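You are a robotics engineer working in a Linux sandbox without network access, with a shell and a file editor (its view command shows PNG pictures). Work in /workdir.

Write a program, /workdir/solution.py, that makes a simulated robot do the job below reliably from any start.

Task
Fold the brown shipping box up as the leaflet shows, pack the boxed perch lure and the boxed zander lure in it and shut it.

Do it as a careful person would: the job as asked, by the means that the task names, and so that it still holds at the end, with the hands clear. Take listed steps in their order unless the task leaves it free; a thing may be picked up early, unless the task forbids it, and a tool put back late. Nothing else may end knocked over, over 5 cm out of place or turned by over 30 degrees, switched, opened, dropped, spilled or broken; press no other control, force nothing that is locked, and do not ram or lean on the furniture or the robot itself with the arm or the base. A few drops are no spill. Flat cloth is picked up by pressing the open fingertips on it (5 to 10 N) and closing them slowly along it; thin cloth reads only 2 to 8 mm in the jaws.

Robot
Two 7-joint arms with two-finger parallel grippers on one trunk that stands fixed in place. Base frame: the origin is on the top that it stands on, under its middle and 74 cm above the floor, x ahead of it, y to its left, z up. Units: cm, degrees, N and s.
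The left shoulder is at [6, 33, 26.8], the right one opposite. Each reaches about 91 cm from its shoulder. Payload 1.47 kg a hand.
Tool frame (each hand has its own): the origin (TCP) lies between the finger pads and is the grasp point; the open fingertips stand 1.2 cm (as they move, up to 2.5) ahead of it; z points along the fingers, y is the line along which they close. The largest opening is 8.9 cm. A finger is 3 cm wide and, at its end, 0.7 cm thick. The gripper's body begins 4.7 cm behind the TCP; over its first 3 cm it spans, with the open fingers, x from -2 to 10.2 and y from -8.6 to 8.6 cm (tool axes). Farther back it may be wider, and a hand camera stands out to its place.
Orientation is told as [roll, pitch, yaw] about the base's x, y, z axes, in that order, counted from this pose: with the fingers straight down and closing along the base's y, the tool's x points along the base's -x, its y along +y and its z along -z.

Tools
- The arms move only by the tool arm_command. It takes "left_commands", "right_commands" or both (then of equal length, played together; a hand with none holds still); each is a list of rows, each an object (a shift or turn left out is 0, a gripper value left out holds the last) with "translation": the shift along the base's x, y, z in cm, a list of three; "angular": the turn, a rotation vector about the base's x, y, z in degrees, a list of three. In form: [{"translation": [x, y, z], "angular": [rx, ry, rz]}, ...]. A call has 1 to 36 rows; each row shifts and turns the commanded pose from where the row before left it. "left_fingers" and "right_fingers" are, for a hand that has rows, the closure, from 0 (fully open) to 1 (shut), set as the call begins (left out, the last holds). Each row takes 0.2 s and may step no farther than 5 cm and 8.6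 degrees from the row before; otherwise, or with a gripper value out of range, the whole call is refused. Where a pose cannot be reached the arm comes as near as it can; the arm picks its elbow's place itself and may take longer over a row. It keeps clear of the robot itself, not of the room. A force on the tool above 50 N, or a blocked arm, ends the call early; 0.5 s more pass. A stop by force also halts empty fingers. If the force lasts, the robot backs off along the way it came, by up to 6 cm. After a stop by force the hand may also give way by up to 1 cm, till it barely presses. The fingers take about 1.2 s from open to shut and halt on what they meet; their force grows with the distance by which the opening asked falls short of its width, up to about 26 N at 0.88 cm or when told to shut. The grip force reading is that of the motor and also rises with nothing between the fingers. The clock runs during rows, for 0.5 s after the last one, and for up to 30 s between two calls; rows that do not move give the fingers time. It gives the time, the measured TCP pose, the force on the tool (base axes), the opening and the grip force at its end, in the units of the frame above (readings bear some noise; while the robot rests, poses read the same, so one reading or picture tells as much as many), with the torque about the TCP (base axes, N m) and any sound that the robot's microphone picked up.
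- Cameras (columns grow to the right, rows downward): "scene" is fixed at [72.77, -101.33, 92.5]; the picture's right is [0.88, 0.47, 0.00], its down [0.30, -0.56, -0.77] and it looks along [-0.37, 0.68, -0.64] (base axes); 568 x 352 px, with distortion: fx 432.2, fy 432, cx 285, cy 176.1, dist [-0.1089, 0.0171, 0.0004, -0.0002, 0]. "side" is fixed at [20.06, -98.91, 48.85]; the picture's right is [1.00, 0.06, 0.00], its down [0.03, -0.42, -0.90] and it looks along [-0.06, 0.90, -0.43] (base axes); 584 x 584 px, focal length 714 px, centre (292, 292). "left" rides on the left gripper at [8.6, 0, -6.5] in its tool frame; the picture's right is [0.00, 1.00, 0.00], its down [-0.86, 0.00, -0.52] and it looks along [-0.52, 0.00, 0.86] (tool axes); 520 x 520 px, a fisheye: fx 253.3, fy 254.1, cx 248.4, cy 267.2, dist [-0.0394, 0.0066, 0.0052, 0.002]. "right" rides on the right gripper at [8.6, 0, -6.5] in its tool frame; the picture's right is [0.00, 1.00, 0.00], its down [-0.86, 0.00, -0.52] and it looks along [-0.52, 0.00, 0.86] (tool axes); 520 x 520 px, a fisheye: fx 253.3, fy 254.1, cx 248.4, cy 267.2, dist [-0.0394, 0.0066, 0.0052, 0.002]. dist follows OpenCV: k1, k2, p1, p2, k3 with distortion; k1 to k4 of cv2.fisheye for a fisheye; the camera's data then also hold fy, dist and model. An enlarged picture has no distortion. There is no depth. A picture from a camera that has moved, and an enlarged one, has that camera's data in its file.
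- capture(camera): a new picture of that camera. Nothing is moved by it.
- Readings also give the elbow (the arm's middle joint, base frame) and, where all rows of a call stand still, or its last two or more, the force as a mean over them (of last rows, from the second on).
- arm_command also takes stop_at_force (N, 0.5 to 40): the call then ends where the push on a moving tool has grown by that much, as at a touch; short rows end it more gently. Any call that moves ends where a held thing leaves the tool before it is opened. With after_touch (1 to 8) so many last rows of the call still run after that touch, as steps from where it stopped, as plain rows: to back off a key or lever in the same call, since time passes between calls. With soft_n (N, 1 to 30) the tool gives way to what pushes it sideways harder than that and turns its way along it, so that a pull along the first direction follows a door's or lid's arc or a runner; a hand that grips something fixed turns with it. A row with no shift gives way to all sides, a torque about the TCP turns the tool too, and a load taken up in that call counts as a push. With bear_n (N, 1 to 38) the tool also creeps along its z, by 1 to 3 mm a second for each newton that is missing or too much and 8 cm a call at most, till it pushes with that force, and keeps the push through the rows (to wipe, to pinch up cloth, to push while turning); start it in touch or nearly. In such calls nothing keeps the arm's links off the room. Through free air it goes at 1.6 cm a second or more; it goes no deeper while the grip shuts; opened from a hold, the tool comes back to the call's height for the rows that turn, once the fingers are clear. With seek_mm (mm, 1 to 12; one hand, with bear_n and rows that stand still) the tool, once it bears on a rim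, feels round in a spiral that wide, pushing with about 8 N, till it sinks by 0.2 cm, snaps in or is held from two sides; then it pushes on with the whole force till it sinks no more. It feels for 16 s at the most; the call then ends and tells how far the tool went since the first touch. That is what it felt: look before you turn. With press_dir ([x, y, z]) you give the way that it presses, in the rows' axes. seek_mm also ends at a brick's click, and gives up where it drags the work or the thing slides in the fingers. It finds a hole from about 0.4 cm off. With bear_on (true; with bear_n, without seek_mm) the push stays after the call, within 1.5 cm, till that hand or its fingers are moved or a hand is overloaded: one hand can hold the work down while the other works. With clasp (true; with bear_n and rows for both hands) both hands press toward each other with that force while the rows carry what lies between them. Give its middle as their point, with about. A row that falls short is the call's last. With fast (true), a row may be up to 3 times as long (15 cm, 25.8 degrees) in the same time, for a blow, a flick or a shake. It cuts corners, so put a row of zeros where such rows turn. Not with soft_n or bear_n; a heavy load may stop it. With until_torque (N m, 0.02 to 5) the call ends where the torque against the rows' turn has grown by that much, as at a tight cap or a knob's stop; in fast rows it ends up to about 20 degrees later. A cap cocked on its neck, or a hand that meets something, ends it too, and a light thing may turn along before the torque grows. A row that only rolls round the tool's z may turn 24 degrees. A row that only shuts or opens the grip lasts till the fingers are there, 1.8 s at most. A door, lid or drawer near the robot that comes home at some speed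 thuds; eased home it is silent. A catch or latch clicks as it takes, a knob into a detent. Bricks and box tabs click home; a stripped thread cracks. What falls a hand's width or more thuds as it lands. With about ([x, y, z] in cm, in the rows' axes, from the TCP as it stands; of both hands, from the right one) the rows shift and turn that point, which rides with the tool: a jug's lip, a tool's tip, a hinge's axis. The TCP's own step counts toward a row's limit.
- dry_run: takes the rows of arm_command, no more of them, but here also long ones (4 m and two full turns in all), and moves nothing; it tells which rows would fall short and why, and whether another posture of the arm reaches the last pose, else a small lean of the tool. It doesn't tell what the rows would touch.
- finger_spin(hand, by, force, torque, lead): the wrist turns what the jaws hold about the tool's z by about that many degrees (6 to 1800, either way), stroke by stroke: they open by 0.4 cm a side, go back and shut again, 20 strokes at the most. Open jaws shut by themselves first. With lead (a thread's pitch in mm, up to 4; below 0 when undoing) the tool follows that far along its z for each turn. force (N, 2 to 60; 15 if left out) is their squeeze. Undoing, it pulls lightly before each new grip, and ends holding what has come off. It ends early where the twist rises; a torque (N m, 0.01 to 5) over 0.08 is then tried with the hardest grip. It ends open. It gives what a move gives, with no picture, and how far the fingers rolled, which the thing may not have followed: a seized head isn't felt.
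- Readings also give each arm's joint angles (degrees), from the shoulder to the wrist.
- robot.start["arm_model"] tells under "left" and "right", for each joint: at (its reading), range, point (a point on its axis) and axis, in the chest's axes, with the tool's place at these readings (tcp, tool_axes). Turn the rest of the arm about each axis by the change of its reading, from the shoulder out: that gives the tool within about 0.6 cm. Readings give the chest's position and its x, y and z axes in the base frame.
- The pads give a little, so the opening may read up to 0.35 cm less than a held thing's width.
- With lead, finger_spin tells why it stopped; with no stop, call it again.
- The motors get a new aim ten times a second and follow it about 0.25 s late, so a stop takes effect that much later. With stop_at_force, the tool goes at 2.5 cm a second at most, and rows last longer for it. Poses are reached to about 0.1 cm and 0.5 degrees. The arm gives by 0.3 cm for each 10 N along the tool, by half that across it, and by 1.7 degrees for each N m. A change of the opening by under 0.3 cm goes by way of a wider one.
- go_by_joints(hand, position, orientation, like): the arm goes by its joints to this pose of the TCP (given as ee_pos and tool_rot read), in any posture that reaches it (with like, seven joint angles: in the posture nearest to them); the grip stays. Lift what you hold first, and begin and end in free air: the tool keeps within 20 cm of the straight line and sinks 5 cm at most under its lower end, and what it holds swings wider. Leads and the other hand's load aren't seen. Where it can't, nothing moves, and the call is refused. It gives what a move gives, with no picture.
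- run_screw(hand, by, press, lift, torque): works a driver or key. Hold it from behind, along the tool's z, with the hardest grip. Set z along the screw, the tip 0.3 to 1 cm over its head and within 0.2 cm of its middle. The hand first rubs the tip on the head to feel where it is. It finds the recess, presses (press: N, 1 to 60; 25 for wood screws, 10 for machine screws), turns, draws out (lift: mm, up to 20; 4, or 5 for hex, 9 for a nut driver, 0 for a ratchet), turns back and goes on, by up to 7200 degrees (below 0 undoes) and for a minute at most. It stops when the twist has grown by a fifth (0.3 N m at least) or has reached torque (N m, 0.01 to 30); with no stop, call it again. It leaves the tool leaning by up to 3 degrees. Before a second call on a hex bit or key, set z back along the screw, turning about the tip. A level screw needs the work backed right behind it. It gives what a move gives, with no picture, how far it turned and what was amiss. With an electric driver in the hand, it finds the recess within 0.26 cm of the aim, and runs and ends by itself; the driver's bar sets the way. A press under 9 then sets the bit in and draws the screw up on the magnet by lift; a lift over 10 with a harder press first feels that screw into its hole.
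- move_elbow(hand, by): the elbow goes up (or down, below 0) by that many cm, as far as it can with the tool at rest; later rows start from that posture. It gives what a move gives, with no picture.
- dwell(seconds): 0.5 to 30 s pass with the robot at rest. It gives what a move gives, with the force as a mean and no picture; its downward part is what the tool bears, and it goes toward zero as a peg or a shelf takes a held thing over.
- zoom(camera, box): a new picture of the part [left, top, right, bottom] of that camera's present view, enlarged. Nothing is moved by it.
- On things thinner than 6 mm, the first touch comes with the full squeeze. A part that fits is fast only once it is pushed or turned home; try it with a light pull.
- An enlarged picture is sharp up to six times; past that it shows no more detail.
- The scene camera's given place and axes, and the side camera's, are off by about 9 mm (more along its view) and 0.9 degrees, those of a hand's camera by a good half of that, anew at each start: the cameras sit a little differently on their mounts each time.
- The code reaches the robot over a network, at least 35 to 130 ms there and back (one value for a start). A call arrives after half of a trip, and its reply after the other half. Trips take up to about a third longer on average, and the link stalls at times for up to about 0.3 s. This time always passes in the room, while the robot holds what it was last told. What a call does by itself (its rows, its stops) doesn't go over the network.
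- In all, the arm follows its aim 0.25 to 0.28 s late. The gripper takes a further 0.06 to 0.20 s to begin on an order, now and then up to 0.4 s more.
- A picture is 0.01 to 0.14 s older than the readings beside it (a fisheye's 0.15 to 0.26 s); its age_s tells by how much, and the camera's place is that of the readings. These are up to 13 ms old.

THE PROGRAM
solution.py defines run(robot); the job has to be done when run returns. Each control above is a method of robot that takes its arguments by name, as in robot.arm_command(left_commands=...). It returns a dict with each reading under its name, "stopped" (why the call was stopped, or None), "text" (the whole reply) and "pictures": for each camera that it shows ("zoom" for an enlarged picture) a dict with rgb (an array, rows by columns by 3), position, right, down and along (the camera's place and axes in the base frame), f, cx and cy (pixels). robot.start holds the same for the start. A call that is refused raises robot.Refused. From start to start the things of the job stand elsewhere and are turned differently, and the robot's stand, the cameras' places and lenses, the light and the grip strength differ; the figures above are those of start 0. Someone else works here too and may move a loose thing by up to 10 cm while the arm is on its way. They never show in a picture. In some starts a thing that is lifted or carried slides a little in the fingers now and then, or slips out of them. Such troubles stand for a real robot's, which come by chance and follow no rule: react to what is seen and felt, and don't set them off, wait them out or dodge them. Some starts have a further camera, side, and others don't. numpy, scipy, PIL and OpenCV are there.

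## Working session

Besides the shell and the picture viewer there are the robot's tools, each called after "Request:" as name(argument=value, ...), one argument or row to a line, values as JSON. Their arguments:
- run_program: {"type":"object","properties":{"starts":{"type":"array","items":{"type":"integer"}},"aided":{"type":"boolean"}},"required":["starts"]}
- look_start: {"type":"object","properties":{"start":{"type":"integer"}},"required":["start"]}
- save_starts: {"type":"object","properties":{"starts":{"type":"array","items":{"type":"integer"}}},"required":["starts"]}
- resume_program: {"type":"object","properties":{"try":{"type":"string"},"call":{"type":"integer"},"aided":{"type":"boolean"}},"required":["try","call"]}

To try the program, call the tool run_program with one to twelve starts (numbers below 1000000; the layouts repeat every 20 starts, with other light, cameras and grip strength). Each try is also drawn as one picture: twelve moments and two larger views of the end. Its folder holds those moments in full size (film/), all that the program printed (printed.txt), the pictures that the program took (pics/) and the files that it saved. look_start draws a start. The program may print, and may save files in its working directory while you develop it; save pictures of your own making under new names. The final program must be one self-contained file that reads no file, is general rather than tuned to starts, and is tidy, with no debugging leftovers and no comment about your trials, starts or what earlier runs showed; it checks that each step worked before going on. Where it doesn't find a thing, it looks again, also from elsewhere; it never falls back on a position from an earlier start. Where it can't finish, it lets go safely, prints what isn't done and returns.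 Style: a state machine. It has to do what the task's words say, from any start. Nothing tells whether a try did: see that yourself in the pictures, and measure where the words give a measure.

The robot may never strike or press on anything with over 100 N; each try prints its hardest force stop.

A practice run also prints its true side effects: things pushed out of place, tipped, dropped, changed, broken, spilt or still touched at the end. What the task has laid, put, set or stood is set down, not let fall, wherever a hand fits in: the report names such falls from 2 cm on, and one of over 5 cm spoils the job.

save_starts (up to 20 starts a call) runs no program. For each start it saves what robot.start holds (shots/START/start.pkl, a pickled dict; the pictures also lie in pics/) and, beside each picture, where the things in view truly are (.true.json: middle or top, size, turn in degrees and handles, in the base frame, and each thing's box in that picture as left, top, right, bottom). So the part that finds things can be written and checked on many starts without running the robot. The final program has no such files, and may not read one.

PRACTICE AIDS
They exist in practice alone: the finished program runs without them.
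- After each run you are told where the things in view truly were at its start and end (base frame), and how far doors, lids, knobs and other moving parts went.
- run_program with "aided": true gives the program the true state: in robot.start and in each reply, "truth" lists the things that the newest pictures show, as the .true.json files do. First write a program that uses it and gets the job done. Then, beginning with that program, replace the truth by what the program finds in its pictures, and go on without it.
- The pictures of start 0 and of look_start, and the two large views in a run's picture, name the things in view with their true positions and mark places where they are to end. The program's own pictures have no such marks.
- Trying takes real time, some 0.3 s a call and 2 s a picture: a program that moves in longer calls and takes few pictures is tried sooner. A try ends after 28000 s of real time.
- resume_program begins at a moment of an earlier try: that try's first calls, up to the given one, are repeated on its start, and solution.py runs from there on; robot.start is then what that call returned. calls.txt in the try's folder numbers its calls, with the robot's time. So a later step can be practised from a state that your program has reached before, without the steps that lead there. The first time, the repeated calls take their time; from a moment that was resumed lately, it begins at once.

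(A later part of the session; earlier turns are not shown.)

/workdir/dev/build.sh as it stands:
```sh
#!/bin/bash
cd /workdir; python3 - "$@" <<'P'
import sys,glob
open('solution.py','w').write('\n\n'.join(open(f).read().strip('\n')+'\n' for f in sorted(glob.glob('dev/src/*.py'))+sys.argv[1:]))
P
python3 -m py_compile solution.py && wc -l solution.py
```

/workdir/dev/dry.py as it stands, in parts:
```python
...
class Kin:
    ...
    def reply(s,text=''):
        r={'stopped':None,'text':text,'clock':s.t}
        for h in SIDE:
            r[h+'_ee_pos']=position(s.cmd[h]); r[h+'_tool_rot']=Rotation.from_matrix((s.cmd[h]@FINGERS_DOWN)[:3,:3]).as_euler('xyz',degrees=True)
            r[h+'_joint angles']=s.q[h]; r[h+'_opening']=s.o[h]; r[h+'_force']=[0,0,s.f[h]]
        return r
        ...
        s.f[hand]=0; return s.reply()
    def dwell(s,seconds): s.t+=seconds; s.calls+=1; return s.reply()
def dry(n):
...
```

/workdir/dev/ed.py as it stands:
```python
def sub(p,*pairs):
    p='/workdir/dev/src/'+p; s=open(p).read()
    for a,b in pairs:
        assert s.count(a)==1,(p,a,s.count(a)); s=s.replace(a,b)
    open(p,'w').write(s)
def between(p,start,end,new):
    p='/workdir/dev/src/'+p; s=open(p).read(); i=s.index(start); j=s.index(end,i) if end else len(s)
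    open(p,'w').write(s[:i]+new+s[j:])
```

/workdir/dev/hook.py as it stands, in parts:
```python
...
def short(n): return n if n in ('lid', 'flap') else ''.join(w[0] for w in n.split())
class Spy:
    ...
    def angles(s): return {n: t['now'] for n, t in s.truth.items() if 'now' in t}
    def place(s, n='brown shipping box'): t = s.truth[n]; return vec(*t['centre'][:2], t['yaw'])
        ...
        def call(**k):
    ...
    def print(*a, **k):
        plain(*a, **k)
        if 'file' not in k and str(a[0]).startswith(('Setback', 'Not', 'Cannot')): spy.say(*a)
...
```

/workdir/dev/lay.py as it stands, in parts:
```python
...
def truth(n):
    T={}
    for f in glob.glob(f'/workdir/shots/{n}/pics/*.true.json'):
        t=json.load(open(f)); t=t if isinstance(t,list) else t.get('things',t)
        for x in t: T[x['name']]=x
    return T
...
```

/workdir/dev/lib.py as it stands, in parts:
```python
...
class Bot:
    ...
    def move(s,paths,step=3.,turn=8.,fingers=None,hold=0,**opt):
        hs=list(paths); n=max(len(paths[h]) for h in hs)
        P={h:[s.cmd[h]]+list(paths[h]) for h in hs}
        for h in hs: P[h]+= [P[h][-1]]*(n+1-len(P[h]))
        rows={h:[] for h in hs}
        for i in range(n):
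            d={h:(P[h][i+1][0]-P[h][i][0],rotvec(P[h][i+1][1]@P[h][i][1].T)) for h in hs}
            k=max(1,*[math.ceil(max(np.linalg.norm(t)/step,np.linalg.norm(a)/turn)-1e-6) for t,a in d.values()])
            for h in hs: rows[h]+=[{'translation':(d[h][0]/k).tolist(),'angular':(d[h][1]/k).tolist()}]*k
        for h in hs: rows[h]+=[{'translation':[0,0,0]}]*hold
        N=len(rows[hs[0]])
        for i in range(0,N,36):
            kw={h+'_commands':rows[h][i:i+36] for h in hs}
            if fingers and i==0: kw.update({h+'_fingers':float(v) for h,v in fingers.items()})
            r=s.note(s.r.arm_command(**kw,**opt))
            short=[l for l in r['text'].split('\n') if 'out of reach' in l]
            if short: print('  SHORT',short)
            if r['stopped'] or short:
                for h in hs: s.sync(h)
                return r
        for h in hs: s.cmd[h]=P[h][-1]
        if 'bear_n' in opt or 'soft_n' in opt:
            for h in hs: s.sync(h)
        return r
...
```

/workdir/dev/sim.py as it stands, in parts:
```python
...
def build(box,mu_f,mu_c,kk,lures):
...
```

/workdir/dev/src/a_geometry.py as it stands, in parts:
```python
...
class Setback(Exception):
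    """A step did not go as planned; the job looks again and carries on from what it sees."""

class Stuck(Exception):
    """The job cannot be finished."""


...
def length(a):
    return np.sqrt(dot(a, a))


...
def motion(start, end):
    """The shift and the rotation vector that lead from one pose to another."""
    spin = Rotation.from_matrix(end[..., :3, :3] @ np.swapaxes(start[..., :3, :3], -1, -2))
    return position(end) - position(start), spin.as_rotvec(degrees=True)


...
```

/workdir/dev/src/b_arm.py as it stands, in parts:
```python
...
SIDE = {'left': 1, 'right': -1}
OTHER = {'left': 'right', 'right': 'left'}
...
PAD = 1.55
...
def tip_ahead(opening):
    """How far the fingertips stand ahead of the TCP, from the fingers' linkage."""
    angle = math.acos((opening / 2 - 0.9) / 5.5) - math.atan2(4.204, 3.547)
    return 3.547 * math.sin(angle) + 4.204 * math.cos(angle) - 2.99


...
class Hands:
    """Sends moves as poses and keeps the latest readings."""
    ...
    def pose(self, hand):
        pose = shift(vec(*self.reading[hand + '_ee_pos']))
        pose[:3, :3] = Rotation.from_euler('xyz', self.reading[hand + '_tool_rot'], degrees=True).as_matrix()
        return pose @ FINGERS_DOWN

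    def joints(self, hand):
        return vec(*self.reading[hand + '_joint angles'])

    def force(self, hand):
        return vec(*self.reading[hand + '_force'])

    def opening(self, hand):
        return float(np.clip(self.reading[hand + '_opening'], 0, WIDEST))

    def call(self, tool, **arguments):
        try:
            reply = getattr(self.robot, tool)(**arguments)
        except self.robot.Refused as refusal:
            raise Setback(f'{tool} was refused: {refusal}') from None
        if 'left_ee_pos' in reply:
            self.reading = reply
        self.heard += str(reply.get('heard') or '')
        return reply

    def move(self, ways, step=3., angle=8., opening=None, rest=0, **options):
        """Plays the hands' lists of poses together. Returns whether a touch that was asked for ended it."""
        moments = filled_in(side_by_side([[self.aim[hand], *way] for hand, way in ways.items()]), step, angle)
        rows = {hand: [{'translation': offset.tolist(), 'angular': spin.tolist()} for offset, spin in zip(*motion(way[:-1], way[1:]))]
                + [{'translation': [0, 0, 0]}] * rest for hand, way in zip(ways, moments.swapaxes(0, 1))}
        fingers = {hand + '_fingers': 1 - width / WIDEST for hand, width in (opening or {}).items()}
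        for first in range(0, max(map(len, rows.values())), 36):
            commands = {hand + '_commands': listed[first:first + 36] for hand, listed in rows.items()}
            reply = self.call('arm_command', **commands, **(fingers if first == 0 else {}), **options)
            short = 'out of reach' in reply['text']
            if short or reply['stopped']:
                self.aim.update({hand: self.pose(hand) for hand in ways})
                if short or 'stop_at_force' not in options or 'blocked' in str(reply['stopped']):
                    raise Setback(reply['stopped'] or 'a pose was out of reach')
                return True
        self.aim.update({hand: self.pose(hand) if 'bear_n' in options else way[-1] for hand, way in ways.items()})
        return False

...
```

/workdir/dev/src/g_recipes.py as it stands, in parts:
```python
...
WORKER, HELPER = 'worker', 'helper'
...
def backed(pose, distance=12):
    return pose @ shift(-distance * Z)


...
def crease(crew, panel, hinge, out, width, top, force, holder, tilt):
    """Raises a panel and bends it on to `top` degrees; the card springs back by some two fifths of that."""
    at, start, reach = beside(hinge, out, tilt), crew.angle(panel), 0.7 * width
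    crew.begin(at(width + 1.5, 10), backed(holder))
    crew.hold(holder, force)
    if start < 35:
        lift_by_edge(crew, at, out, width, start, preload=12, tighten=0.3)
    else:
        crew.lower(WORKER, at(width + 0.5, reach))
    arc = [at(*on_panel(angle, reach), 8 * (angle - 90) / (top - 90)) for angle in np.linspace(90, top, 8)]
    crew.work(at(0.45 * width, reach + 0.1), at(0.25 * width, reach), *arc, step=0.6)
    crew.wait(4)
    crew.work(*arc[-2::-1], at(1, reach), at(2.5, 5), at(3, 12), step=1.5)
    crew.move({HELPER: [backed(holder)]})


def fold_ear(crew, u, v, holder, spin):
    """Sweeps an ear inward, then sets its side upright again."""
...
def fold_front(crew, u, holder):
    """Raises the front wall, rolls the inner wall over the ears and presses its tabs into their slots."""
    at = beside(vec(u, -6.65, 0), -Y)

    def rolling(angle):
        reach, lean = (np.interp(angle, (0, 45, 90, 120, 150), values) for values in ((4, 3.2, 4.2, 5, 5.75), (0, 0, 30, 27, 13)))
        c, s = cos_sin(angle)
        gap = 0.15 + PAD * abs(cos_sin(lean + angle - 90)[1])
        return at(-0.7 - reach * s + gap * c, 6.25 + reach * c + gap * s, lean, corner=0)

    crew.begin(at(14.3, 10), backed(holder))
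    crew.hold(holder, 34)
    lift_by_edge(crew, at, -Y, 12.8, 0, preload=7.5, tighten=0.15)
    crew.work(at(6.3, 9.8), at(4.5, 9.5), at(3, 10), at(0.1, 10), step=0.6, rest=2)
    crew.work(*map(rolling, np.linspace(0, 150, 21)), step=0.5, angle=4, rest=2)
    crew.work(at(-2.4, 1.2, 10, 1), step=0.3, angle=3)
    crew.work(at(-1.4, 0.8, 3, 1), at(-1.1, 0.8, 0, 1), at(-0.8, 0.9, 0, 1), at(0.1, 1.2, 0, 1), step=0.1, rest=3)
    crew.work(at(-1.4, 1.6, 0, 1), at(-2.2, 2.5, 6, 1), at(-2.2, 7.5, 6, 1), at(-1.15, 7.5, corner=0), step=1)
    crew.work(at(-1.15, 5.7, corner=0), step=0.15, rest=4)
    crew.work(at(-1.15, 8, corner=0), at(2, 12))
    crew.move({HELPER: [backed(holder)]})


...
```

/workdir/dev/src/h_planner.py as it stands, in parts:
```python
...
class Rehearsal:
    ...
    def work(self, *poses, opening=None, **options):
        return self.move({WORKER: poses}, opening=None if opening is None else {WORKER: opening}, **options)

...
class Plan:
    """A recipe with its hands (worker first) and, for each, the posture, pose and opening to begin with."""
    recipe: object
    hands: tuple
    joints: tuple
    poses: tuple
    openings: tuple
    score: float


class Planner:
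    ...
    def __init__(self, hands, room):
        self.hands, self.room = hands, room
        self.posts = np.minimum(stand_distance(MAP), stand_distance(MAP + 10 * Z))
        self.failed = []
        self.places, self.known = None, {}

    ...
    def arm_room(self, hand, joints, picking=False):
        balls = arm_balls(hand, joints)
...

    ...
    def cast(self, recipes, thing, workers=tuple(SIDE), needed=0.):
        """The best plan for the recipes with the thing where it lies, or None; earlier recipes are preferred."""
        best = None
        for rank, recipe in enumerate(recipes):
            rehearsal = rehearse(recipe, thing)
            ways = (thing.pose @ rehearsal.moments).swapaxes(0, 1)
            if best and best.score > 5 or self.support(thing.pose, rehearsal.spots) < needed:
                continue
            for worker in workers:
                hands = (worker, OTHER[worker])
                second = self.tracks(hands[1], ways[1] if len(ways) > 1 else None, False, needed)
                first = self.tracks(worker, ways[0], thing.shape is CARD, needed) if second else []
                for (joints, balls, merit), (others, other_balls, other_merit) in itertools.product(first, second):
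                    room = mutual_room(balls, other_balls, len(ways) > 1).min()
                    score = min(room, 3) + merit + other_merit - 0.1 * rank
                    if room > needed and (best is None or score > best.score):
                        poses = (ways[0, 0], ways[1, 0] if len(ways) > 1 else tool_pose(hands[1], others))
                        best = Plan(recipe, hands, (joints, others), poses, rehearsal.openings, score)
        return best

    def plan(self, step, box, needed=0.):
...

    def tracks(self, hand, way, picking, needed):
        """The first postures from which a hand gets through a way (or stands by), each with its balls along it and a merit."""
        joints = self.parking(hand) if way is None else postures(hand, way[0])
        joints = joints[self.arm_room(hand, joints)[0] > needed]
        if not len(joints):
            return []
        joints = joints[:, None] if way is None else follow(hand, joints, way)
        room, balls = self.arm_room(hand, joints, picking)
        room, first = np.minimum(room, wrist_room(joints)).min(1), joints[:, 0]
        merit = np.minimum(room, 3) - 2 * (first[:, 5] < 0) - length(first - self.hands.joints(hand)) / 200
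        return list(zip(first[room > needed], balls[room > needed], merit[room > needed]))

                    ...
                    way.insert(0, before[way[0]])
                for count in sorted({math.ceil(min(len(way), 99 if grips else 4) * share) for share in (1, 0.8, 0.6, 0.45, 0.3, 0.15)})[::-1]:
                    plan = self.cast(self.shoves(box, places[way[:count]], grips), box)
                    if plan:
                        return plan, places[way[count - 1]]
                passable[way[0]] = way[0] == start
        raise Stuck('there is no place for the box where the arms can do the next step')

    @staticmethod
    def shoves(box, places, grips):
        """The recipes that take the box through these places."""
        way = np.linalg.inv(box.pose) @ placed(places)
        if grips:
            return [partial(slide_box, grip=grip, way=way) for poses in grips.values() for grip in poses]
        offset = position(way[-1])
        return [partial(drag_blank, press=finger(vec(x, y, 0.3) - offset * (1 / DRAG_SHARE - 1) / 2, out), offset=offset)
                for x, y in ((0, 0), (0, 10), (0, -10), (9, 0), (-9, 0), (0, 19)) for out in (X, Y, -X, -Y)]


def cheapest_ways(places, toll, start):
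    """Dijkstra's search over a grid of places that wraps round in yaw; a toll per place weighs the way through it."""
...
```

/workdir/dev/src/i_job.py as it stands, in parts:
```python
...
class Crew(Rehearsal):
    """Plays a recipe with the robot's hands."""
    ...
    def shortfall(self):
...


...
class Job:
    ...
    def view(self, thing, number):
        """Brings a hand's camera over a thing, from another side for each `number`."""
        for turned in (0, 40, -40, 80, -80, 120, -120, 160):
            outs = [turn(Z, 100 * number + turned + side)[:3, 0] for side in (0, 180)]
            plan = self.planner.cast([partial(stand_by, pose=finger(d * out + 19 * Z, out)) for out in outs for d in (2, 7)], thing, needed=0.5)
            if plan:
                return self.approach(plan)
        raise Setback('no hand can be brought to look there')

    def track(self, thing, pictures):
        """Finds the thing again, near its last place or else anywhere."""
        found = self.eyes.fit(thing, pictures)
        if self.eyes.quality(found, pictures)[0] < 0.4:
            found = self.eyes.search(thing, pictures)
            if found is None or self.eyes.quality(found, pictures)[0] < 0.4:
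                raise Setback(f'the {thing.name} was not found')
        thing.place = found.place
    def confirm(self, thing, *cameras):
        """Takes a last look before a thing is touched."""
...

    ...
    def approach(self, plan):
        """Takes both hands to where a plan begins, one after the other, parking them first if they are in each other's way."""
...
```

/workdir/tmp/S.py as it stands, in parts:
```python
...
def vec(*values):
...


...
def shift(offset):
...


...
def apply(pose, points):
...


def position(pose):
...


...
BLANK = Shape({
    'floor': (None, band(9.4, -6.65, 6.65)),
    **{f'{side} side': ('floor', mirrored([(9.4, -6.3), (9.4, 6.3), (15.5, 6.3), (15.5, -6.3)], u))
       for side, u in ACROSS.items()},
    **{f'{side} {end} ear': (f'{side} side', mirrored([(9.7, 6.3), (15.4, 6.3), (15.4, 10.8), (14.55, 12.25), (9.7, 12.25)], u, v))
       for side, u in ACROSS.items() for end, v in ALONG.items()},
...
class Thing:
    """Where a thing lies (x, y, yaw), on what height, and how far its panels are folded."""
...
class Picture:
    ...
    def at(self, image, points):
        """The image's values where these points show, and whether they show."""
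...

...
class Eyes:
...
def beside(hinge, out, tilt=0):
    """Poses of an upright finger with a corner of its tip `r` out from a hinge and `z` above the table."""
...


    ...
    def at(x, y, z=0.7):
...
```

View /workdir/tmp/a.png

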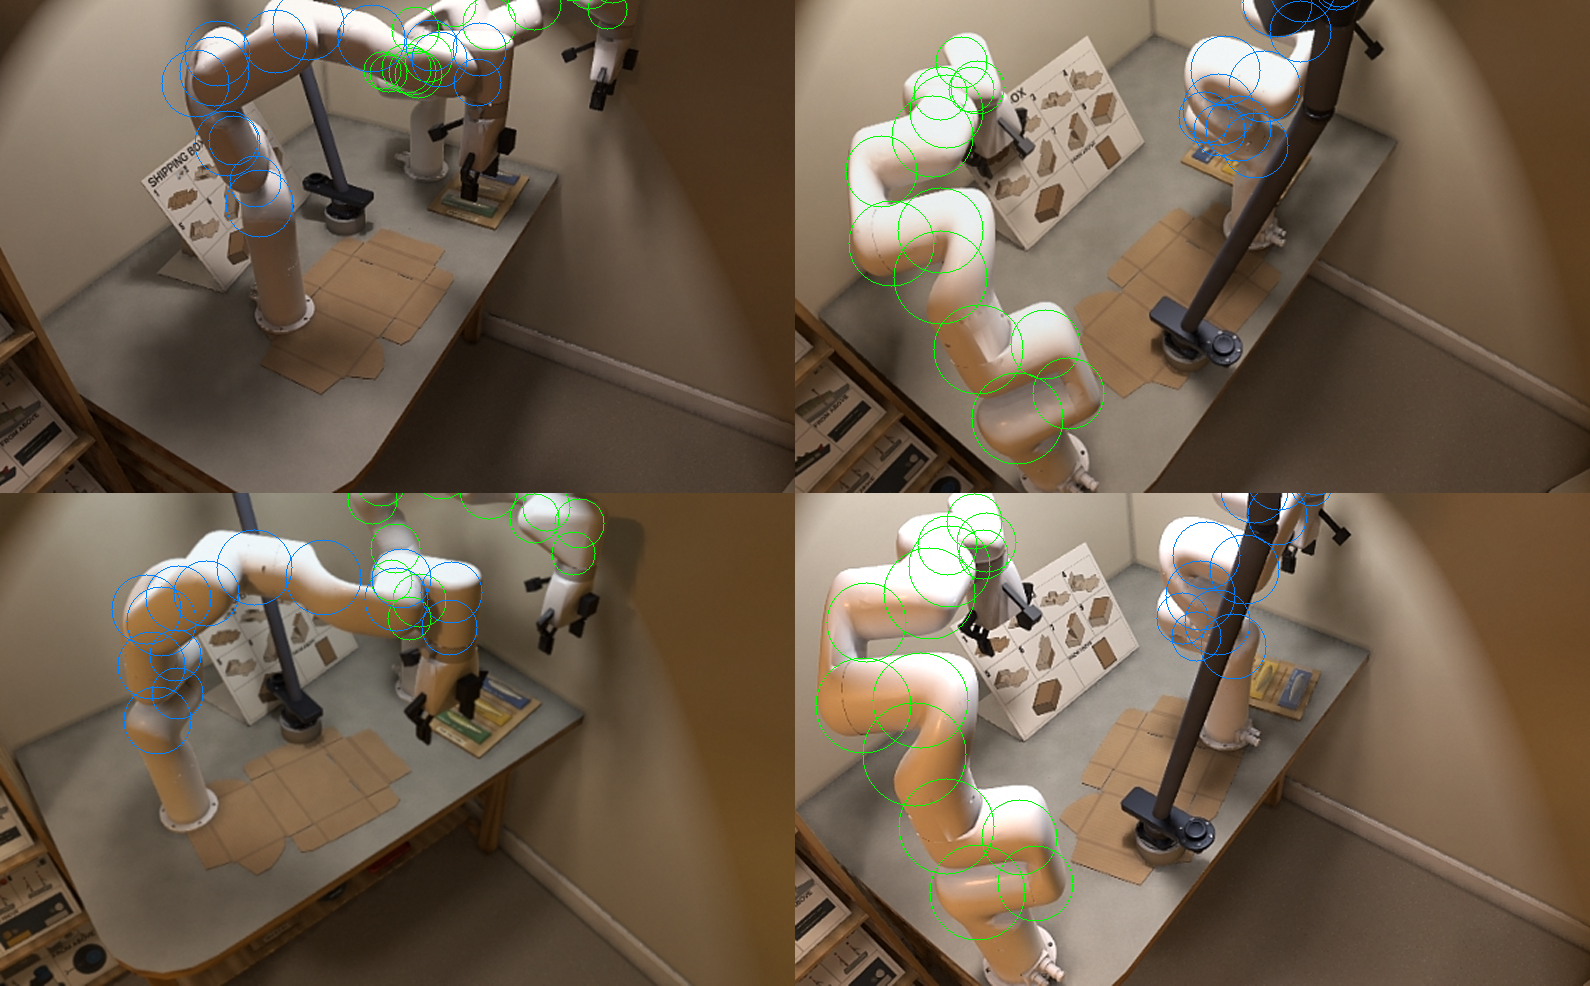

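```bash
cd /workdir; cat > dev/xh.py <<'E'
class Lab:
    def __init__(s, robot, cam='left'):
        s.spy = Spy(robot); s.hands = Hands(s.spy); s.cam = cam
        for c in ('left', 'right', 'scene'): s.hands.call('capture', camera=c)
        s.box = Thing('box', BLANK, s.spy.place(), angles=s.spy.angles()); s.spy.frame = s.box.pose; s.inv = np.linalg.inv(s.box.pose)
    def go(s, hand, *poses, **k): return s.hands.move({hand: s.box.pose @ np.array(poses)}, **k)
    def st(s, tag, hand, corner=0, names=('front wall', 'wall top', 'inner wall')):
        s.hands.call('capture', camera=s.cam); a = s.spy.angles(); o = s.hands.opening(hand)
        tip = position(s.inv @ s.hands.pose(hand) @ shift(vec(corner * PAD, 0, tip_ahead(o)))); R = s.inv[:3, :3]
        print(s.spy.n, tag, np.round(tip, 2).tolist(), 'F', R @ s.hands.force(hand), 'other', R @ s.hands.force(OTHER[hand]), *[f'{short(n)}={a.get(n, np.nan):.0f}' for n in names],
              'box', np.round(apply(s.inv, vec(s.spy.truth['brown shipping box']['centre']))[0], 1), s.hands.heard); s.hands.heard = ''
E
cat > dev/x3.py <<'E'
def run(robot):
    L = Lab(robot); h = 'right'; at = beside(vec(1, -6.65, 0), -Y)
    L.st('start', h, 1)
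    for r, z, lean in ((-1.9, 1, 6), (-1.4, .8, 3), (-1.1, .8, 0), (-.8, .9, 0), (-.5, 1, 0), (-.2, 1.1, 0), (.1, 1.2, 0), (.3, 1.2, 0)):
        L.go(h, at(r, z, lean, 1), step=.1, rest=2); L.st(f'p{r}', h, 1)
    for z in (1, .8, .6, .45):
        L.go(h, at(.3, z, 0, 1), step=.1, rest=2); L.st(f'z{z}', h, 1)
    for r in (0, -.4, -.8, -1.4, -2.4):
        L.go(h, at(r, .6, 0, 1), step=.1, rest=2); L.st(f'b{r}', h, 1)
E
dev/build.sh dev/hook.py dev/xh.py dev/x3.py; (cd dev; timeout 1500 python3 dry.py 2 5 10 > ../tmp/dry_a.txt 2>&1 &)
```

```text
1829 solution.py
```

Request:
resume_program(
  try="049_start15",
  call=178,
  aided=true,
)

```text
start 15: the program ran to its end; ended at 479 s after 38 calls; force stops 0; side effects: lure box is still touched; picture: runs/051_start15/film.png
truly, at the start (base frame, cm): brown shipping box middle [33.1, 11.2, 0.2], turned 95.0 degrees; boxed perch lure middle [35.6, 51.5, 1.9], turned 107.0 degrees; brown shipping box inside top [33.0, 11.2, 0.3], turned 95.0 degrees; boxed zander lure middle [27.4, 48.9, 1.9], turned 107.0 degrees; brown shipping box left front ear middle [43.4, -0.4, 0.2], turned to -0.0 degrees (shut 90.0, open 0.0); order board middle [28.2, 49.1, 0.6], turned 107.0 degrees; brown shipping box wall top middle [46.2, 12.3, 0.2], turned to -0.0 degrees (shut 90.0, open 0.0); brown shipping box front wall middle [42.8, 12.0, 0.2], turned to -0.0 degrees (shut 90.0, open 0.0); brown shipping box inner wall middle [49.5, 12.6, 0.2], turned to -0.0 degrees (shut 90.0, open 0.0); brown shipping box left side middle [34.2, -1.2, 0.2], turned to -0.0 degrees (shut 90.0, open 0.0); brown shipping box right front ear middle [41.3, 24.4, 0.2], turned to -0.0 degrees (shut 90.0, open 0.0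); boxed roach lure middle [19.2, 46.3, 1.9], turned 107.0 degrees; brown shipping box right side middle [32.1, 23.6, 0.2], turned to -0.0 degrees (shut 90.0, open 0.0); brown shipping box left back ear middle [25.0, -2.0, 0.2], turned to 0.0 degrees (shut 90.0, open 0.0); brown shipping box back wall middle [23.4, 10.3, 0.2], turned to -0.0 degrees (shut 90.0, open 0.0); brown shipping box right back ear middle [22.8, 22.8, 0.2], turned to 0.0 degrees (shut 90.0, open 0.0)
truly, at the end (base frame, cm): brown shipping box middle [39.6, -6.8, 0.1], turned 4.0 degrees; boxed perch lure middle [35.6, 51.5, 1.9], turned 107.0 degrees; brown shipping box inside top [39.6, -6.6, 0.3], turned 4.0 degrees; boxed zander lure middle [27.4, 48.9, 1.9], turned 107.0 degrees; brown shipping box inner wall middle [40.0, -12.6, 3.5], turned to 105.9 degrees (shut 90.0, open 0.0); brown shipping box front wall middle [40.1, -13.5, 3.2], turned to 89.7 degrees (shut 90.0, open 0.0); brown shipping box left back ear middle [32.7, -0.7, 3.2], turned to 85.9 degrees (shut 90.0, open 0.0); brown shipping box wall top middle [40.0, -13.1, 6.4], turned to 69.8 degrees (shut 90.0, open 0.0); brown shipping box back wall middle [39.0, 2.9, 0.1], turned to 0.2 degrees (shut 90.0, open 0.0); brown shipping box right front ear middle [46.5, -12.7, 3.2], turned to 89.6 degrees (shut 90.0, open 0.0); brown shipping box left side middle [30.2, -7.4, 3.2], turned to 90.2 degrees (shut 90.0, open 0.0); brown shipping box left front ear middle [33.6, -13.6, 3.2], turned to 89.6 degrees (shut 90.0, open 0.0); brown shipping box right side middle [49.0, -6.2, 3.2], turned to 89.9 degrees (shut 90.0, open 0.0); brown shipping box right back ear middle [45.6, 0.2, 3.2], turned to 85.4 degrees (shut 90.0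, open 0.0); brown shipping box lid middle [38.3, 12.1, 0.2], turned to -0.2 degrees (shut 90.0, open 0.0); brown shipping box left lid wing middle [27.2, 11.6, 0.2], turned to 0.1 degrees (shut 90.0, open 0.0)
truly, parts that move: brown shipping box left front ear turns from 90 (shut) to 0 (open) degrees: -0 at the start, -31.5 to 153.5 on the way, 89.6 at the end; brown shipping box wall top turns from 90 (shut) to 0 (open) degrees: -0 at the start, -0 to 97.9 on the way, 69.8 at the end; brown shipping box front wall turns from 90 (shut) to 0 (open) degrees: -0 at the start, -0 to 90.4 on the way, 89.7 at the end; brown shipping box inner wall turns from 90 (shut) to 0 (open) degrees: -0 at the start, -0 to 106 on the way, 105.9 at the end; brown shipping box left side turns from 90 (shut) to 0 (open) degrees: -0 at the start, -0 to 148 on the way, 90.2 at the end; brown shipping box right front ear turns from 90 (shut) to 0 (open) degrees: -0 at the start, -57.4 to 151.3 on the way, 89.6 at the end; brown shipping box right side turns from 90 (shut) to 0 (open) degrees: -0 at the start, -0 to 154.8 on the way, 89.9 at the end; brown shipping box left back ear turns from 90 (shut) to 0 (open) degrees: 0 at the start, -31.4 to 149.5 on the way, 85.9 at the end
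4 start [0.7, -3.98, 1.25] F [0.2 3.1 1.5] other [-6.2  4.4 31.5] fw=90 wt=98 iw=61 box [0.  0.  0.1] 
6 p-1.9 [0.88, -4.34, 1.23] F [-4.3  9.6  5.7] other [-4.9  2.  33.9] fw=89 wt=96 iw=65 box [-0.  -0.1  0.1] 
8 p-1.4 [0.97, -4.52, 1.21] F [-3.9 14.7  7.6] other [-2.5  0.7 32.8] fw=89 wt=96 iw=66 box [ 0.1 -0.2  0.1] 
10 p-1.1 [1.0, -4.67, 1.21] F [-4.  16.6  5.9] other [-1.2 -2.1 33.2] fw=89 wt=95 iw=67 box [ 0.2 -0.4  0.1] 
12 p-0.8 [1.0, -4.95, 1.22] F [-2.6 17.1  2.3] other [-1.4 -2.4 33.3] fw=89 wt=92 iw=70 box [ 0.1 -0.6  0.1] 
14 p-0.5 [0.99, -5.34, 1.25] F [-1.6 14.8  2.8] other [ 1.4 -4.3 32.9] fw=89 wt=84 iw=82 box [ 0.1 -0.6  0.1] 
16 p-0.2 [0.97, -5.65, 1.27] F [-2.  14.3  2.6] other [ 0.7 -5.9 31.8] fw=89 wt=78 iw=91 box [ 0.1 -0.7  0.1] 
18 p0.1 [0.95, -5.92, 1.27] F [-3.9 15.   1.9] other [ 1.6 -5.2 31.4] fw=89 wt=74 iw=98 box [ 0.1 -0.7  0.1] 
20 p0.3 [0.95, -6.18, 1.27] F [-3.1 14.9  1.4] other [ 0.9 -4.7 33.9] fw=90 wt=71 iw=104 box [ 0.1 -0.7  0.1] 
22 z1 [0.96, -6.24, 1.27] F [-3.8 13.8  5.4] other [ 0.9 -5.7 33.8] fw=90 wt=71 iw=104 box [ 0.1 -0.7  0.1] 
24 z0.8 [1.06, -6.23, 1.13] F [-3.1 14.2  4.6] other [-0.1 -4.6 34.5] fw=90 wt=70 iw=105 box [ 0.1 -0.7  0.1] 
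26 z0.6 [1.14, -6.26, 1.01] F [-3.1 13.2  7.3] other [ 0.6 -5.7 34.9] fw=90 wt=70 iw=105 box [ 0.1 -0.7  0.1] 
28 z0.45 [1.16, -6.26, 0.93] F [-1.9 13.7  7.5] other [ 1.  -5.8 34. ] fw=90 wt=70 iw=105 box [ 0.1 -0.7  0.1] 
30 b0 [1.16, -6.27, 0.89] F [-1.2  7.   5.3] other [ 0.9 -5.3 33.4] fw=90 wt=70 iw=106 box [ 0.1 -0.7  0.1] 
32 b-0.4 [1.15, -6.26, 0.65] F [0.3 3.8 1.9] other [-0.1 -5.6 34.9] fw=90 wt=70 iw=106 box [ 0.1 -0.7  0.1] 
34 b-0.8 [1.1, -5.88, 0.56] F [0.5 0.5 0.3] other [ 0.8 -5.7 33. ] fw=90 wt=70 iw=106 box [ 0.1 -0.7  0.1] 
36 b-1.4 [1.01, -5.36, 0.65] F [0.2 0.6 0.6] other [ 0.5 -5.7 34.5] fw=90 wt=70 iw=106 box [ 0.1 -0.7  0.1] 
38 b-2.4 [1.03, -4.4, 0.63] F [ 0.3 -1.  -0.7] other [-0.5 -4.9 34.6] fw=90 wt=70 iw=106 box [ 0.1 -0.7  0.1]
```

```bash
cat /workdir/tmp/dry_a.txt
```

```text
   SHORT right [-71.7  -7.8 108.3 146.9  33.1  27.5 104.7] [180. 180. 180. 180. 180. 180. 180.] [-0.1 -0.5  2.7] [ 0.  0. -0.] 1 4
   SHORT right [-71.7  -7.8 108.3 146.9  33.1  27.5 104.7] [180. 180. 180. 180. 180. 180. 180.] [-0.1 -0.5  2.7] [ 0.  0. -0.] 1 4
2 cpu 119s robot 891s calls 311 pics 105 ls:r SLIDE:l(39,-3,83) rs:l <<Setback: a pose was out of reach.>> <<Not done yet: raise the right side.>> rs:l <<Setback: a pose was out of reach.>> <<Not done yet: raise the right side.>> SLIDE:l(36,-6,73) rs:l rfei:l lfei:r lbei:r! rbei:l!! fw:r rw:l SLIDE:r(36,-3,-167) lw:l f:r bw:r pick:l! pl:l pick:l! zl:l l:r <<The box is folded, packed and shut.>> 
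     {}
5 cpu 148s robot 885s calls 327 pics 99 rs:l! SLIDE:l(45,27,-34) ls:l rbei:l lbei:l SLIDE:l(36,27,16) lfei:r! SLIDE:l!(39,18,146) rfei:l! fw:l f:r! rw:l!! SLIDE:l(39,21,126) lw:r! SLIDE:l(27,9,-4) bw:l pick:r! pl:r pick:r! zl:r l:l <<The box is folded, packed and shut.>> 
     {}
10 cpu 108s robot 846s calls 301 pics 99 DRAG:l!(21,12,92) ls:r! rs:l! lfei:r! rfei:l! SLIDE:r(21,6,-118) rbei:r lbei:l! SLIDE:r(24,12,172) fw:l! lw:r f:r! SLIDE:l!(18,12,-38) rw:r! SLIDE:r(24,6,-8) bw:l pick:l! pl:l pick:l! zl:l! l:l <<The box is folded, packed and shut.>> 
     {}
```

```bash
cd /workdir; grep -E "^(20[3-9]|21[0-2]|25[0-9]|26[0-2]) " runs/049_start15/log.txt | cut -c1-150; cat > dev/x3.py <<'E'
def run(robot):
    L = Lab(robot); h = 'right'; at = beside(vec(1, -6.65, 0), -Y)
    L.st('start', h, 1)
    L.go(h, at(-3.1, .65, 8, 1), step=.3); L.st('low', h, 1)
    for r, z, lean in ((-2.5, .7, 6), (-1.8, 1.1, 2), (-1.1, 1.3, 0), (-.5, 1.4, 0), (0, 1.5, 0), (.5, 1.55, 0), (.9, 1.6, 0)):
        L.go(h, at(r, z, lean, 1), step=.1, rest=2); L.st(f'p{r}', h, 1)
    for r in (.4, -.1, -.6, -1.4):
        L.go(h, at(r, 1.6, 0, 1), step=.2, rest=2); L.st(f'b{r}', h, 1)
    L.go(h, at(-2.2, 2.5, 6, 1), at(-2.2, 7.5, 6, 1), at(0, 7.5, corner=0), step=1); L.st('over', h)
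    for z in (6.6, 6.3, 6, 5.7):
        L.go(h, at(0, z, corner=0), step=.15, rest=2); L.st(f'z{z}', h)
    L.go(h, at(0, 8, corner=0)); L.st('up', h)
E
dev/build.sh dev/hook.py dev/xh.py dev/x3.py
```

```text
203   502 arm  l tip[-1.4  3.3  0.5] F[-6.   4.  32.2] o0.0 r* tip[  1.  -19.6  -0. ] F[ 0.  -1.9  2.5] o0.0 
204   510 arm  l tip[-1.4  3.3  0.5] F[-6.2  4.3 34.2] o0.0 r* tip[  1.1 -14.8   8.9] F[-0.7 -0.   0.2] o0.0 
205   510 arm  l tip[-1.4  3.3  0.5] F[-6.1  5.4 34.3] o0.0 r* tip[  1.  -14.5   9.1] F[0.4 0.4 0.3] o0.0 
206   514 arm  l tip[-1.4  3.3  0.5] F[-6.8  4.5 32.6] o0.0 r* tip[ 0.9 -8.2 10. ] F[ 0.7 -0.7  0.1] o0.0 
207   522 arm  l tip[-1.4  3.2  0.5] F[-5.7  3.5 34.4] o0.0 r* tip[ 0.9 -0.7  4.3] F[-0.2  0.   0.5] o0.0 
208   524 arm  l tip[-1.3  3.2  0.5] F[-4.6  3.4 34. ] o0.0 r* tip[ 0.9 -1.5  2.1] F[-0.4  0.6  0.5] o0.0 
209   526 arm  l tip[-1.3  3.2  0.5] F[-6.   3.2 33.1] o0.0 r* tip[ 1.  -2.5  1.5] F[ 0.  -1.1 -0.3] o0.0 
210   532 arm  l tip[-1.3  3.2  0.5] F[-4.9  3.3 33.2] o0.0 r* tip[ 1.  -5.   1.2] F[ 0.9 -0.8 -0.1] o0.0 
211   535 arm  l tip[-1.3  3.2  0.5] F[-3.7  2.3 33.1] o0.0 r* tip[ 1.1 -5.5  7.4] F[ 0.3 -0.5  0.2] o0.0 
212   539 arm  l tip[-1.3  3.2  0.5] F[-4.1  3.3 33.6] o0.0 r* tip[ 1.  -5.3  5.7] F[-0.4  0.  -0.6] o0.0 
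250   629 arm  l tip[-1.1  3.1  0.6] F[-4.9  5.7 32.5] o0.0 r* tip[  1.1 -19.9   0. ] F[ 0.   0.2 -0.5] o0.0 
251   630 arm  l tip[-1.   3.1  0.6] F[-5.3  5.7 31.8] o0.0 r* tip[  1.1 -19.7   0. ] F[ 0.2 -0.2  1.8] o0.0 
252   638 arm  l tip[-1.   3.1  0.6] F[-4.6  6.4 30.9] o0.0 r* tip[  1.2 -15.    8.9] F[-0.4 -0.3  1. ] o0.0 
253   639 arm  l tip[-1.   3.1  0.6] F[-5.5  6.2 31.8] o0.0 r* tip[  1.2 -14.7   9.2] F[ 0.8 -0.3  0.3] o0.0 
254   643 arm  l tip[-1.   3.1  0.5] F[-4.6  6.1 34. ] o0.0 r* tip[ 1.2 -8.2 10. ] F[ 0.3 -0.   0. ] o0.0 
255   651 arm  l tip[-1.   3.1  0.6] F[-3.8  4.8 34.2] o0.0 r* tip[ 1.2 -0.7  4.3] F[ 0.4 -0.3 -0.1] o0.0 
256   653 arm  l tip[-1.   3.1  0.6] F[-3.9  4.4 33.3] o0.0 r* tip[ 1.3 -1.5  2.1] F[-0.5 -0.3  0. ] o0.0 
257   654 arm  l tip[-1.   3.1  0.6] F[-4.7  5.5 31.8] o0.0 r* tip[ 1.3 -2.5  1.4] F[ 0.2 -0.2 -0.1] o0.0 
258   661 arm  l tip[-1.   3.   0.6] F[-3.6  4.8 32.1] o0.0 r* tip[ 1.3 -5.1  1.2] F[ 0.3  0.5 -0.7] o0.0 
259   664 arm  l tip[-1.   3.   0.6] F[-3.6  4.4 32.8] o0.0 r* tip[ 1.3 -5.4  7.5] F[-0.8  1.3  0.5] o0.0 
260   668 arm  l tip[-1.   3.   0.6] F[-3.9  5.1 32.9] o0.0 r* tip[ 1.3 -5.3  5.8] F[-0.6 -0.  -0.5] o0.0 
261   669 arm  l tip[-1.   3.   0.6] F[-3.   4.1 32.5] o0.0 r* tip[  1.2 -10.   11.9] F[ 1.2  0.2 -0.2] o0.0 
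262   670 arm  l* tip[-3.3  6.   9.8] F[0.  0.  0.6] o0.0 
1832 solution.py
```

Request:
resume_program(
  try="049_start15",
  call=178,
  aided=true,
)

```text
start 15: the program ran to its end; ended at 482 s after 40 calls; force stops 0; side effects: lure box is still touched; picture: runs/052_start15/film.png
truly, at the start (base frame, cm): brown shipping box middle [33.1, 11.2, 0.2], turned 95.0 degrees; boxed perch lure middle [35.6, 51.5, 1.9], turned 107.0 degrees; brown shipping box inside top [33.0, 11.2, 0.3], turned 95.0 degrees; boxed zander lure middle [27.4, 48.9, 1.9], turned 107.0 degrees; brown shipping box left front ear middle [43.4, -0.4, 0.2], turned to -0.0 degrees (shut 90.0, open 0.0); order board middle [28.2, 49.1, 0.6], turned 107.0 degrees; brown shipping box wall top middle [46.2, 12.3, 0.2], turned to -0.0 degrees (shut 90.0, open 0.0); brown shipping box front wall middle [42.8, 12.0, 0.2], turned to -0.0 degrees (shut 90.0, open 0.0); brown shipping box inner wall middle [49.5, 12.6, 0.2], turned to -0.0 degrees (shut 90.0, open 0.0); brown shipping box left side middle [34.2, -1.2, 0.2], turned to -0.0 degrees (shut 90.0, open 0.0); brown shipping box right front ear middle [41.3, 24.4, 0.2], turned to -0.0 degrees (shut 90.0, open 0.0); boxed roach lure middle [19.2, 46.3, 1.9], turned 107.0 degrees; brown shipping box right side middle [32.1, 23.6, 0.2], turned to -0.0 degrees (shut 90.0, open 0.0); brown shipping box left back ear middle [25.0, -2.0, 0.2], turned to 0.0 degrees (shut 90.0, open 0.0); brown shipping box back wall middle [23.4, 10.3, 0.2], turned to -0.0 degrees (shut 90.0, open 0.0); brown shipping box right back ear middle [22.8, 22.8, 0.2], turned to 0.0 degrees (shut 90.0, open 0.0)
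truly, at the end (base frame, cm): brown shipping box middle [39.5, -6.9, 0.1], turned 3.0 degrees; boxed perch lure middle [35.6, 51.5, 1.9], turned 107.0 degrees; brown shipping box inside top [39.5, -6.8, 0.3], turned 3.0 degrees; boxed zander lure middle [27.4, 48.9, 1.9], turned 107.0 degrees; brown shipping box wall top middle [39.8, -13.3, 6.3], turned to 87.2 degrees (shut 90.0, open 0.0); brown shipping box left back ear middle [32.8, -0.7, 3.2], turned to 85.9 degrees (shut 90.0, open 0.0); brown shipping box back wall middle [39.1, 2.8, 0.2], turned to 0.2 degrees (shut 90.0, open 0.0); brown shipping box inner wall middle [39.8, -12.9, 3.3], turned to 92.1 degrees (shut 90.0, open 0.0); brown shipping box front wall middle [39.9, -13.6, 3.2], turned to 89.5 degrees (shut 90.0, open 0.0); brown shipping box left side middle [30.1, -7.4, 3.2], turned to 90.0 degrees (shut 90.0, open 0.0); brown shipping box right front ear middle [46.3, -12.9, 3.2], turned to 89.6 degrees (shut 90.0, open 0.0); brown shipping box right back ear middle [45.7, -0.1, 3.2], turned to 85.4 degrees (shut 90.0, open 0.0); brown shipping box right side middle [48.9, -6.5, 3.2], turned to 89.9 degrees (shut 90.0, open 0.0); brown shipping box lid middle [38.6, 12.0, 0.2], turned to -0.2 degrees (shut 90.0, open 0.0); brown shipping box left lid wing middle [27.4, 11.7, 0.2], turned to 0.1 degrees (shut 90.0, open 0.0); brown shipping box right lid wing middle [49.7, 12.8, 0.2], turned to 0.0 degrees (shut 90.0, open 0.0)
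truly, parts that move: brown shipping box left front ear turns from 90 (shut) to 0 (open) degrees: -0 at the start, -0 to -0 on the way, -0 at the end; brown shipping box wall top turns from 90 (shut) to 0 (open) degrees: -0 at the start, -0 to 97.9 on the way, 87.2 at the end; brown shipping box front wall turns from 90 (shut) to 0 (open) degrees: -0 at the start, -0 to 90.4 on the way, 89.5 at the end; brown shipping box inner wall turns from 90 (shut) to 0 (open) degrees: -0 at the start, -0 to 109.5 on the way, 92.1 at the end; brown shipping box left side turns from 90 (shut) to 0 (open) degrees: -0 at the start, -0 to 90.5 on the way, 90 at the end; brown shipping box right front ear turns from 90 (shut) to 0 (open) degrees: -0 at the start, -0 to 90 on the way, 89.6 at the end; brown shipping box right side turns from 90 (shut) to 0 (open) degrees: -0 at the start, -0 to 90 on the way, 89.9 at the end; brown shipping box left back ear turns from 90 (shut) to 0 (open) degrees: 0 at the start, 0 to 85.9 on the way, 85.9 at the end
4 start [0.7, -3.98, 1.25] F [0.2 3.1 1.5] other [-6.2  4.4 31.5] fw=90 wt=98 iw=61 box [0.  0.  0.1] 
6 low [1.1, -3.64, 0.63] F [-0.2  2.1  1.4] other [-5.5  3.2 30.9] fw=90 wt=97 iw=61 box [0.  0.  0.1] 
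8 p-2.5 [1.07, -4.05, 0.77] F [-0.4  3.8 -0.1] other [-5.4  3.6 32. ] fw=89 wt=97 iw=65 box [0.  0.  0.1] 
10 p-1.8 [1.06, -4.41, 1.08] F [ 0.6 10.   0.4] other [-4.7  1.1 32.8] fw=89 wt=96 iw=66 box [-0.  -0.2  0.1] 
12 p-1.1 [1.03, -4.88, 1.34] F [-1.  13.7 -0.6] other [-1.1 -2.4 32. ] fw=89 wt=94 iw=68 box [-0.  -0.5  0.1] 
14 p-0.5 [1.02, -5.41, 1.49] F [-2.2 14.1 -0.9] other [-1.6 -3.5 33.1] fw=89 wt=86 iw=79 box [ 0.  -0.7  0.1] 
16 p0 [1.01, -5.83, 1.54] F [-4.  14.9 -0.4] other [-0.3 -6.5 31.6] fw=89 wt=78 iw=91 box [ 0.  -0.8  0.1] 
18 p0.5 [1.02, -6.28, 1.57] F [-4.  17.2 -0.5] other [-0.7 -6.  34.1] fw=89 wt=72 iw=102 box [ 0.  -0.8  0.1] 
20 p0.9 [1.05, -6.85, 1.6] F [-3.1 14.8  1. ] other [ 0.3 -7.1 34.3] fw=90 wt=71 iw=110 box [ 0.  -0.9  0.1] 
22 b0.4 [1.05, -6.85, 1.55] F [-0.5  6.2  0.7] other [ 0.5 -6.5 32.2] fw=90 wt=75 iw=105 box [ 0.  -0.9  0.1] 
24 b-0.1 [1.26, -6.65, 1.58] F [-0.2  0.2 -0.7] other [ 0.5 -7.4 33.2] fw=90 wt=78 iw=101 box [ 0.  -0.9  0.1] 
26 b-0.6 [1.21, -6.09, 1.65] F [-1.4  0.3  0. ] other [ 0.4 -7.7 33.6] fw=90 wt=78 iw=101 box [ 0.  -0.9  0.1] 
28 b-1.4 [1.17, -5.31, 1.64] F [ 0.1 -0.3  1.2] other [ 0.8 -7.5 34.1] fw=90 wt=78 iw=101 box [ 0.  -0.9  0.1] 
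30 over [1.26, -6.69, 7.41] F [0.5 0.7 0.5] other [ 0.2 -7.5 33.4] fw=90 wt=79 iw=101 box [ 0.  -0.8  0.1] 
32 z6.6 [1.26, -6.75, 6.52] F [ 0.   0.3 -0.3] other [-0.5 -7.3 34.9] fw=90 wt=79 iw=100 box [ 0.  -0.8  0.1] 
34 z6.3 [1.28, -6.7, 6.47] F [-1.3 -0.6  5.1] other [ 0.2 -7.2 34.3] fw=90 wt=81 iw=98 box [ 0.  -0.8  0.1] click, click
36 z6 [1.28, -6.63, 6.43] F [-4.8 -1.1 12.3] other [-0.7 -6.3 33.5] fw=90 wt=81 iw=98 box [ 0.  -0.8  0.1] 
38 z5.7 [1.3, -6.61, 6.36] F [-8.3 -0.7 18.4] other [-0.1 -7.  34.6] fw=90 wt=87 iw=92 box [ 0.  -0.8  0.1] 
40 up [1.16, -6.7, 8.01] F [ 0.4 -0.4  0.2] other [ 0.2 -5.6 33.8] fw=90 wt=87 iw=92 box [ 0.  -0.8  0.1]
```

```bash
cd /workdir/dev
python3 - <<'E'
from ed import *
between('g_recipes.py',"    crew.work(at(-2.4, 1.2, 10, 1)","    crew.move({HELPER: [backed(holder)]})\n\n\ndef raise_back",
'''    crew.work(at(-3.1, 0.65, 8, 1), step=0.3, angle=3)
    # The tabs rub on the floor and the box yields, so the last of the push goes by feel.
    crew.work(at(-2.5, 0.7, 6, 1), at(-1.8, 1.1, 2, 1), at(-0.5, 1.4, 0, 1), at(0.3, 1.5, 0, 1), step=0.12, rest=2)
    crew.work(at(2.2, 1.5, 0, 1), step=0.1, stop_at_force=8)
    r = 2.2 - crew.shortfall()[1]
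    crew.work(at(r + 0.5, 0.8, 0, 1), at(r - 0.7, 0.7, 0, 1), step=0.15)
    crew.work(at(-2.2, 2.5, 6, 1), at(-2.2, 7.5, 6, 1), at(r - 0.3, 7.5, corner=0), step=1)
    crew.work(at(r - 0.3, 5.75, corner=0), step=0.15, rest=4)
    crew.work(at(r - 0.3, 8, corner=0), at(2, 12))
''')
sub('a_geometry.py',('''class Stuck(Exception):''','''class OutOfReach(Setback):
    """The robot would not take one of these hands where it was sent."""

    def __init__(self, hands):
        super().__init__(f'the {" or ".join(hands)} hand cannot go there')
        self.hands = list(hands)


class Stuck(Exception):'''))
sub('b_arm.py',
 ('''        except self.robot.Refused as refusal:
''','''        except self.robot.Refused as refusal:
            if 'hand' in arguments:
                raise OutOfReach([arguments['hand']]) from None
'''),
 ('''    def move(self, ways, step=3.''','''    @staticmethod
    def rows(way):
        return [{'translation': offset.tolist(), 'angular': spin.tolist()} for offset, spin in zip(*motion(way[:-1], way[1:]))]

    def check_reach(self, ways):
        """Asks the robot whether the hands can go these ways."""
        for hand, way in ways.items():
            some = way[np.linspace(0, len(way) - 1, min(len(way), 36)).astype(int)]
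            if 'fall short' in self.call('dry_run', **{hand + '_commands': self.rows(np.array([self.aim[hand], *some]))})['text']:
                raise OutOfReach([hand])

    def move(self, ways, step=3.'''),
 ('''        rows = {hand: [{'translation': offset.tolist(), 'angular': spin.tolist()} for offset, spin in zip(*motion(way[:-1], way[1:]))]
                + [{'translation': [0, 0, 0]}] * rest for hand, way in zip(ways, moments.swapaxes(0, 1))}
''','''        rows = {hand: self.rows(way) + [{'translation': [0, 0, 0]}] * rest for hand, way in zip(ways, moments.swapaxes(0, 1))}
'''),
 ('''                if short or 'stop_at_force' not in options or 'blocked' in str(reply['stopped']):
                    raise Setback(reply['stopped'] or 'a pose was out of reach')
''','''                if short:
                    raise OutOfReach(ways)
                if 'stop_at_force' not in options or 'blocked' in reply['stopped']:
                    raise Setback(reply['stopped'])
'''))
sub('h_planner.py',
 ("        self.failed = []\n","        self.failed, self.shunned = [], {hand: np.zeros((0, 7)) for hand in SIDE}\n"),
 ("        joints = joints[self.arm_room(hand, joints)[0] > needed]\n","        joints = joints[(self.arm_room(hand, joints)[0] > needed) & (length(joints[:, None] - self.shunned[hand]) > 12).all(1)]\n"),
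 ("    openings: tuple\n    score","    openings: tuple\n    ways: np.ndarray\n    score"),
 ("poses, rehearsal.openings, score)","poses, rehearsal.openings, ways, score)"))
sub('i_job.py',
 ('''        self.approach(plan)
        self.confirm(thing)
        plan.recipe(Crew(self, plan, thing))
''','''        try:
            self.approach(plan)
            self.hands.check_reach(dict(zip(plan.hands, plan.ways)))
            self.confirm(thing)
            plan.recipe(Crew(self, plan, thing))
        except OutOfReach as refusal:
            for hand in refusal.hands:
                self.planner.shunned[hand] = np.vstack([self.planner.shunned[hand], plan.joints[plan.hands.index(hand)]])
            raise
'''))
sub('dry.py'.replace('dry','../dry'),("    def dwell(s,seconds)","    def dry_run(s,**k): return {'text':''}\n    def dwell(s,seconds)"))
E
grep -n "stopped" ../runs/047_start15/log.txt | head -2 | cut -c1-600; grep -h -m3 "fall short" ../runs/04[0-2]*/printed.txt | cut -c1-400 | head -5
```

```text
24: 24    58 arm stop_at_force=2  l tip[ 4.1 -0.4  0.6] F[ 3.4  6.  21. ] o0.0 r* tip[-18.1  -0.1   0.1] F[0.2 0.4 0. ] o0.0  right joints allow a turn about the tool's z of: [60.0, -340.0] stopped in row 8 (right hand): the force on the tool changed by as much as was asked; the commanded pose now lies on the row's line, as far along as the tool got
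51: 48   111 arm stop_at_force=2  l* tip[17.8  0.  -0. ] F[ 0.6 -1.8  0.3] o0.0 r tip[-5.1  0.   0.5] F[-5.4  5.3 22. ] o0.0  left joints allow a turn about the tool's z of: [90.0, -330.0] stopped in row 9 (left hand): the force on the tool changed by as much as was asked; the commanded pose now lies on the row's line, as far along as the tool got
```

```bash
cd /workdir; grep -rh "fall short\|falls short" runs/*/printed.txt runs/*/log.txt 2>/dev/null | cut -c1-420 | sort | uniq | head -6
```

```text
20 1 -1 -20 0.3 row 19 r 21 [  35.7  -15.3    9.1  171.5 -194.1   -4.   383.8] own [-0.2 -2. ] | left hand would fall short: row 19, 20, 21, 22, 23, 24, 25 (row 19: the arm would meet the robot's body; short by 1.5 cm and 0.0 d
20 1 -1 -20 10 row 13 r 26 [ 16.2 -64.9  34.5 182.5  45.   44.4 153.8] own [-1.  -2.6] | left hand would fall short: row 13, 14, 15, 16, 17, 18, 19, 20, 21, 22 (row 13: the arm would meet the robot's body; short by 1.8 
20 1 -1 -40 0.3 row 15 r 31 [ 62.7  34.5 -26.9 181.2  -8.6 -73.2 195.9] own [-2.  -4.1] | left hand would fall short: row 15, 16, 17, 18, 19, 20, 21, 22, 23, 24, 25 (row 15: the arm would meet the robot's body; short by 1.9 cm and 0.0 degrees; no clear posture reaches the last pose from here)
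20 1 -1 -40 10 row 10 r 39 [-24.  -16.7  46.1 172.4 -41.6 -28.  215.1] own [4.5 2.6] | left hand would fall short: row 10, 17, 18, 19, 20, 21, 22, 23, 24 (row 10: the arm would meet the robot's body; short by 0.8 cm a
20 1 -1 0 0.3 row 14 r 25 [ -8.  -21.8  55.5 171.4  41.4  27.6 152.4] own [4.6 3.1] | left hand would fall short: row 14, 18, 19, 20, 21, 22, 23, 24 (row 14: the arm would meet the robot's body; short by 1.5 cm and 0
20 1 -1 0 10 row 18 r 16 [ 12.3 -78.9  28.  179.9  28.   78.9 157.3] own [-1.2 -2.4] | left hand would fall short: row 18, 19, 20, 21, 22 (row 18: the arm would meet the robot's body; short by 1.6 cm and 0.0 degrees; 
```

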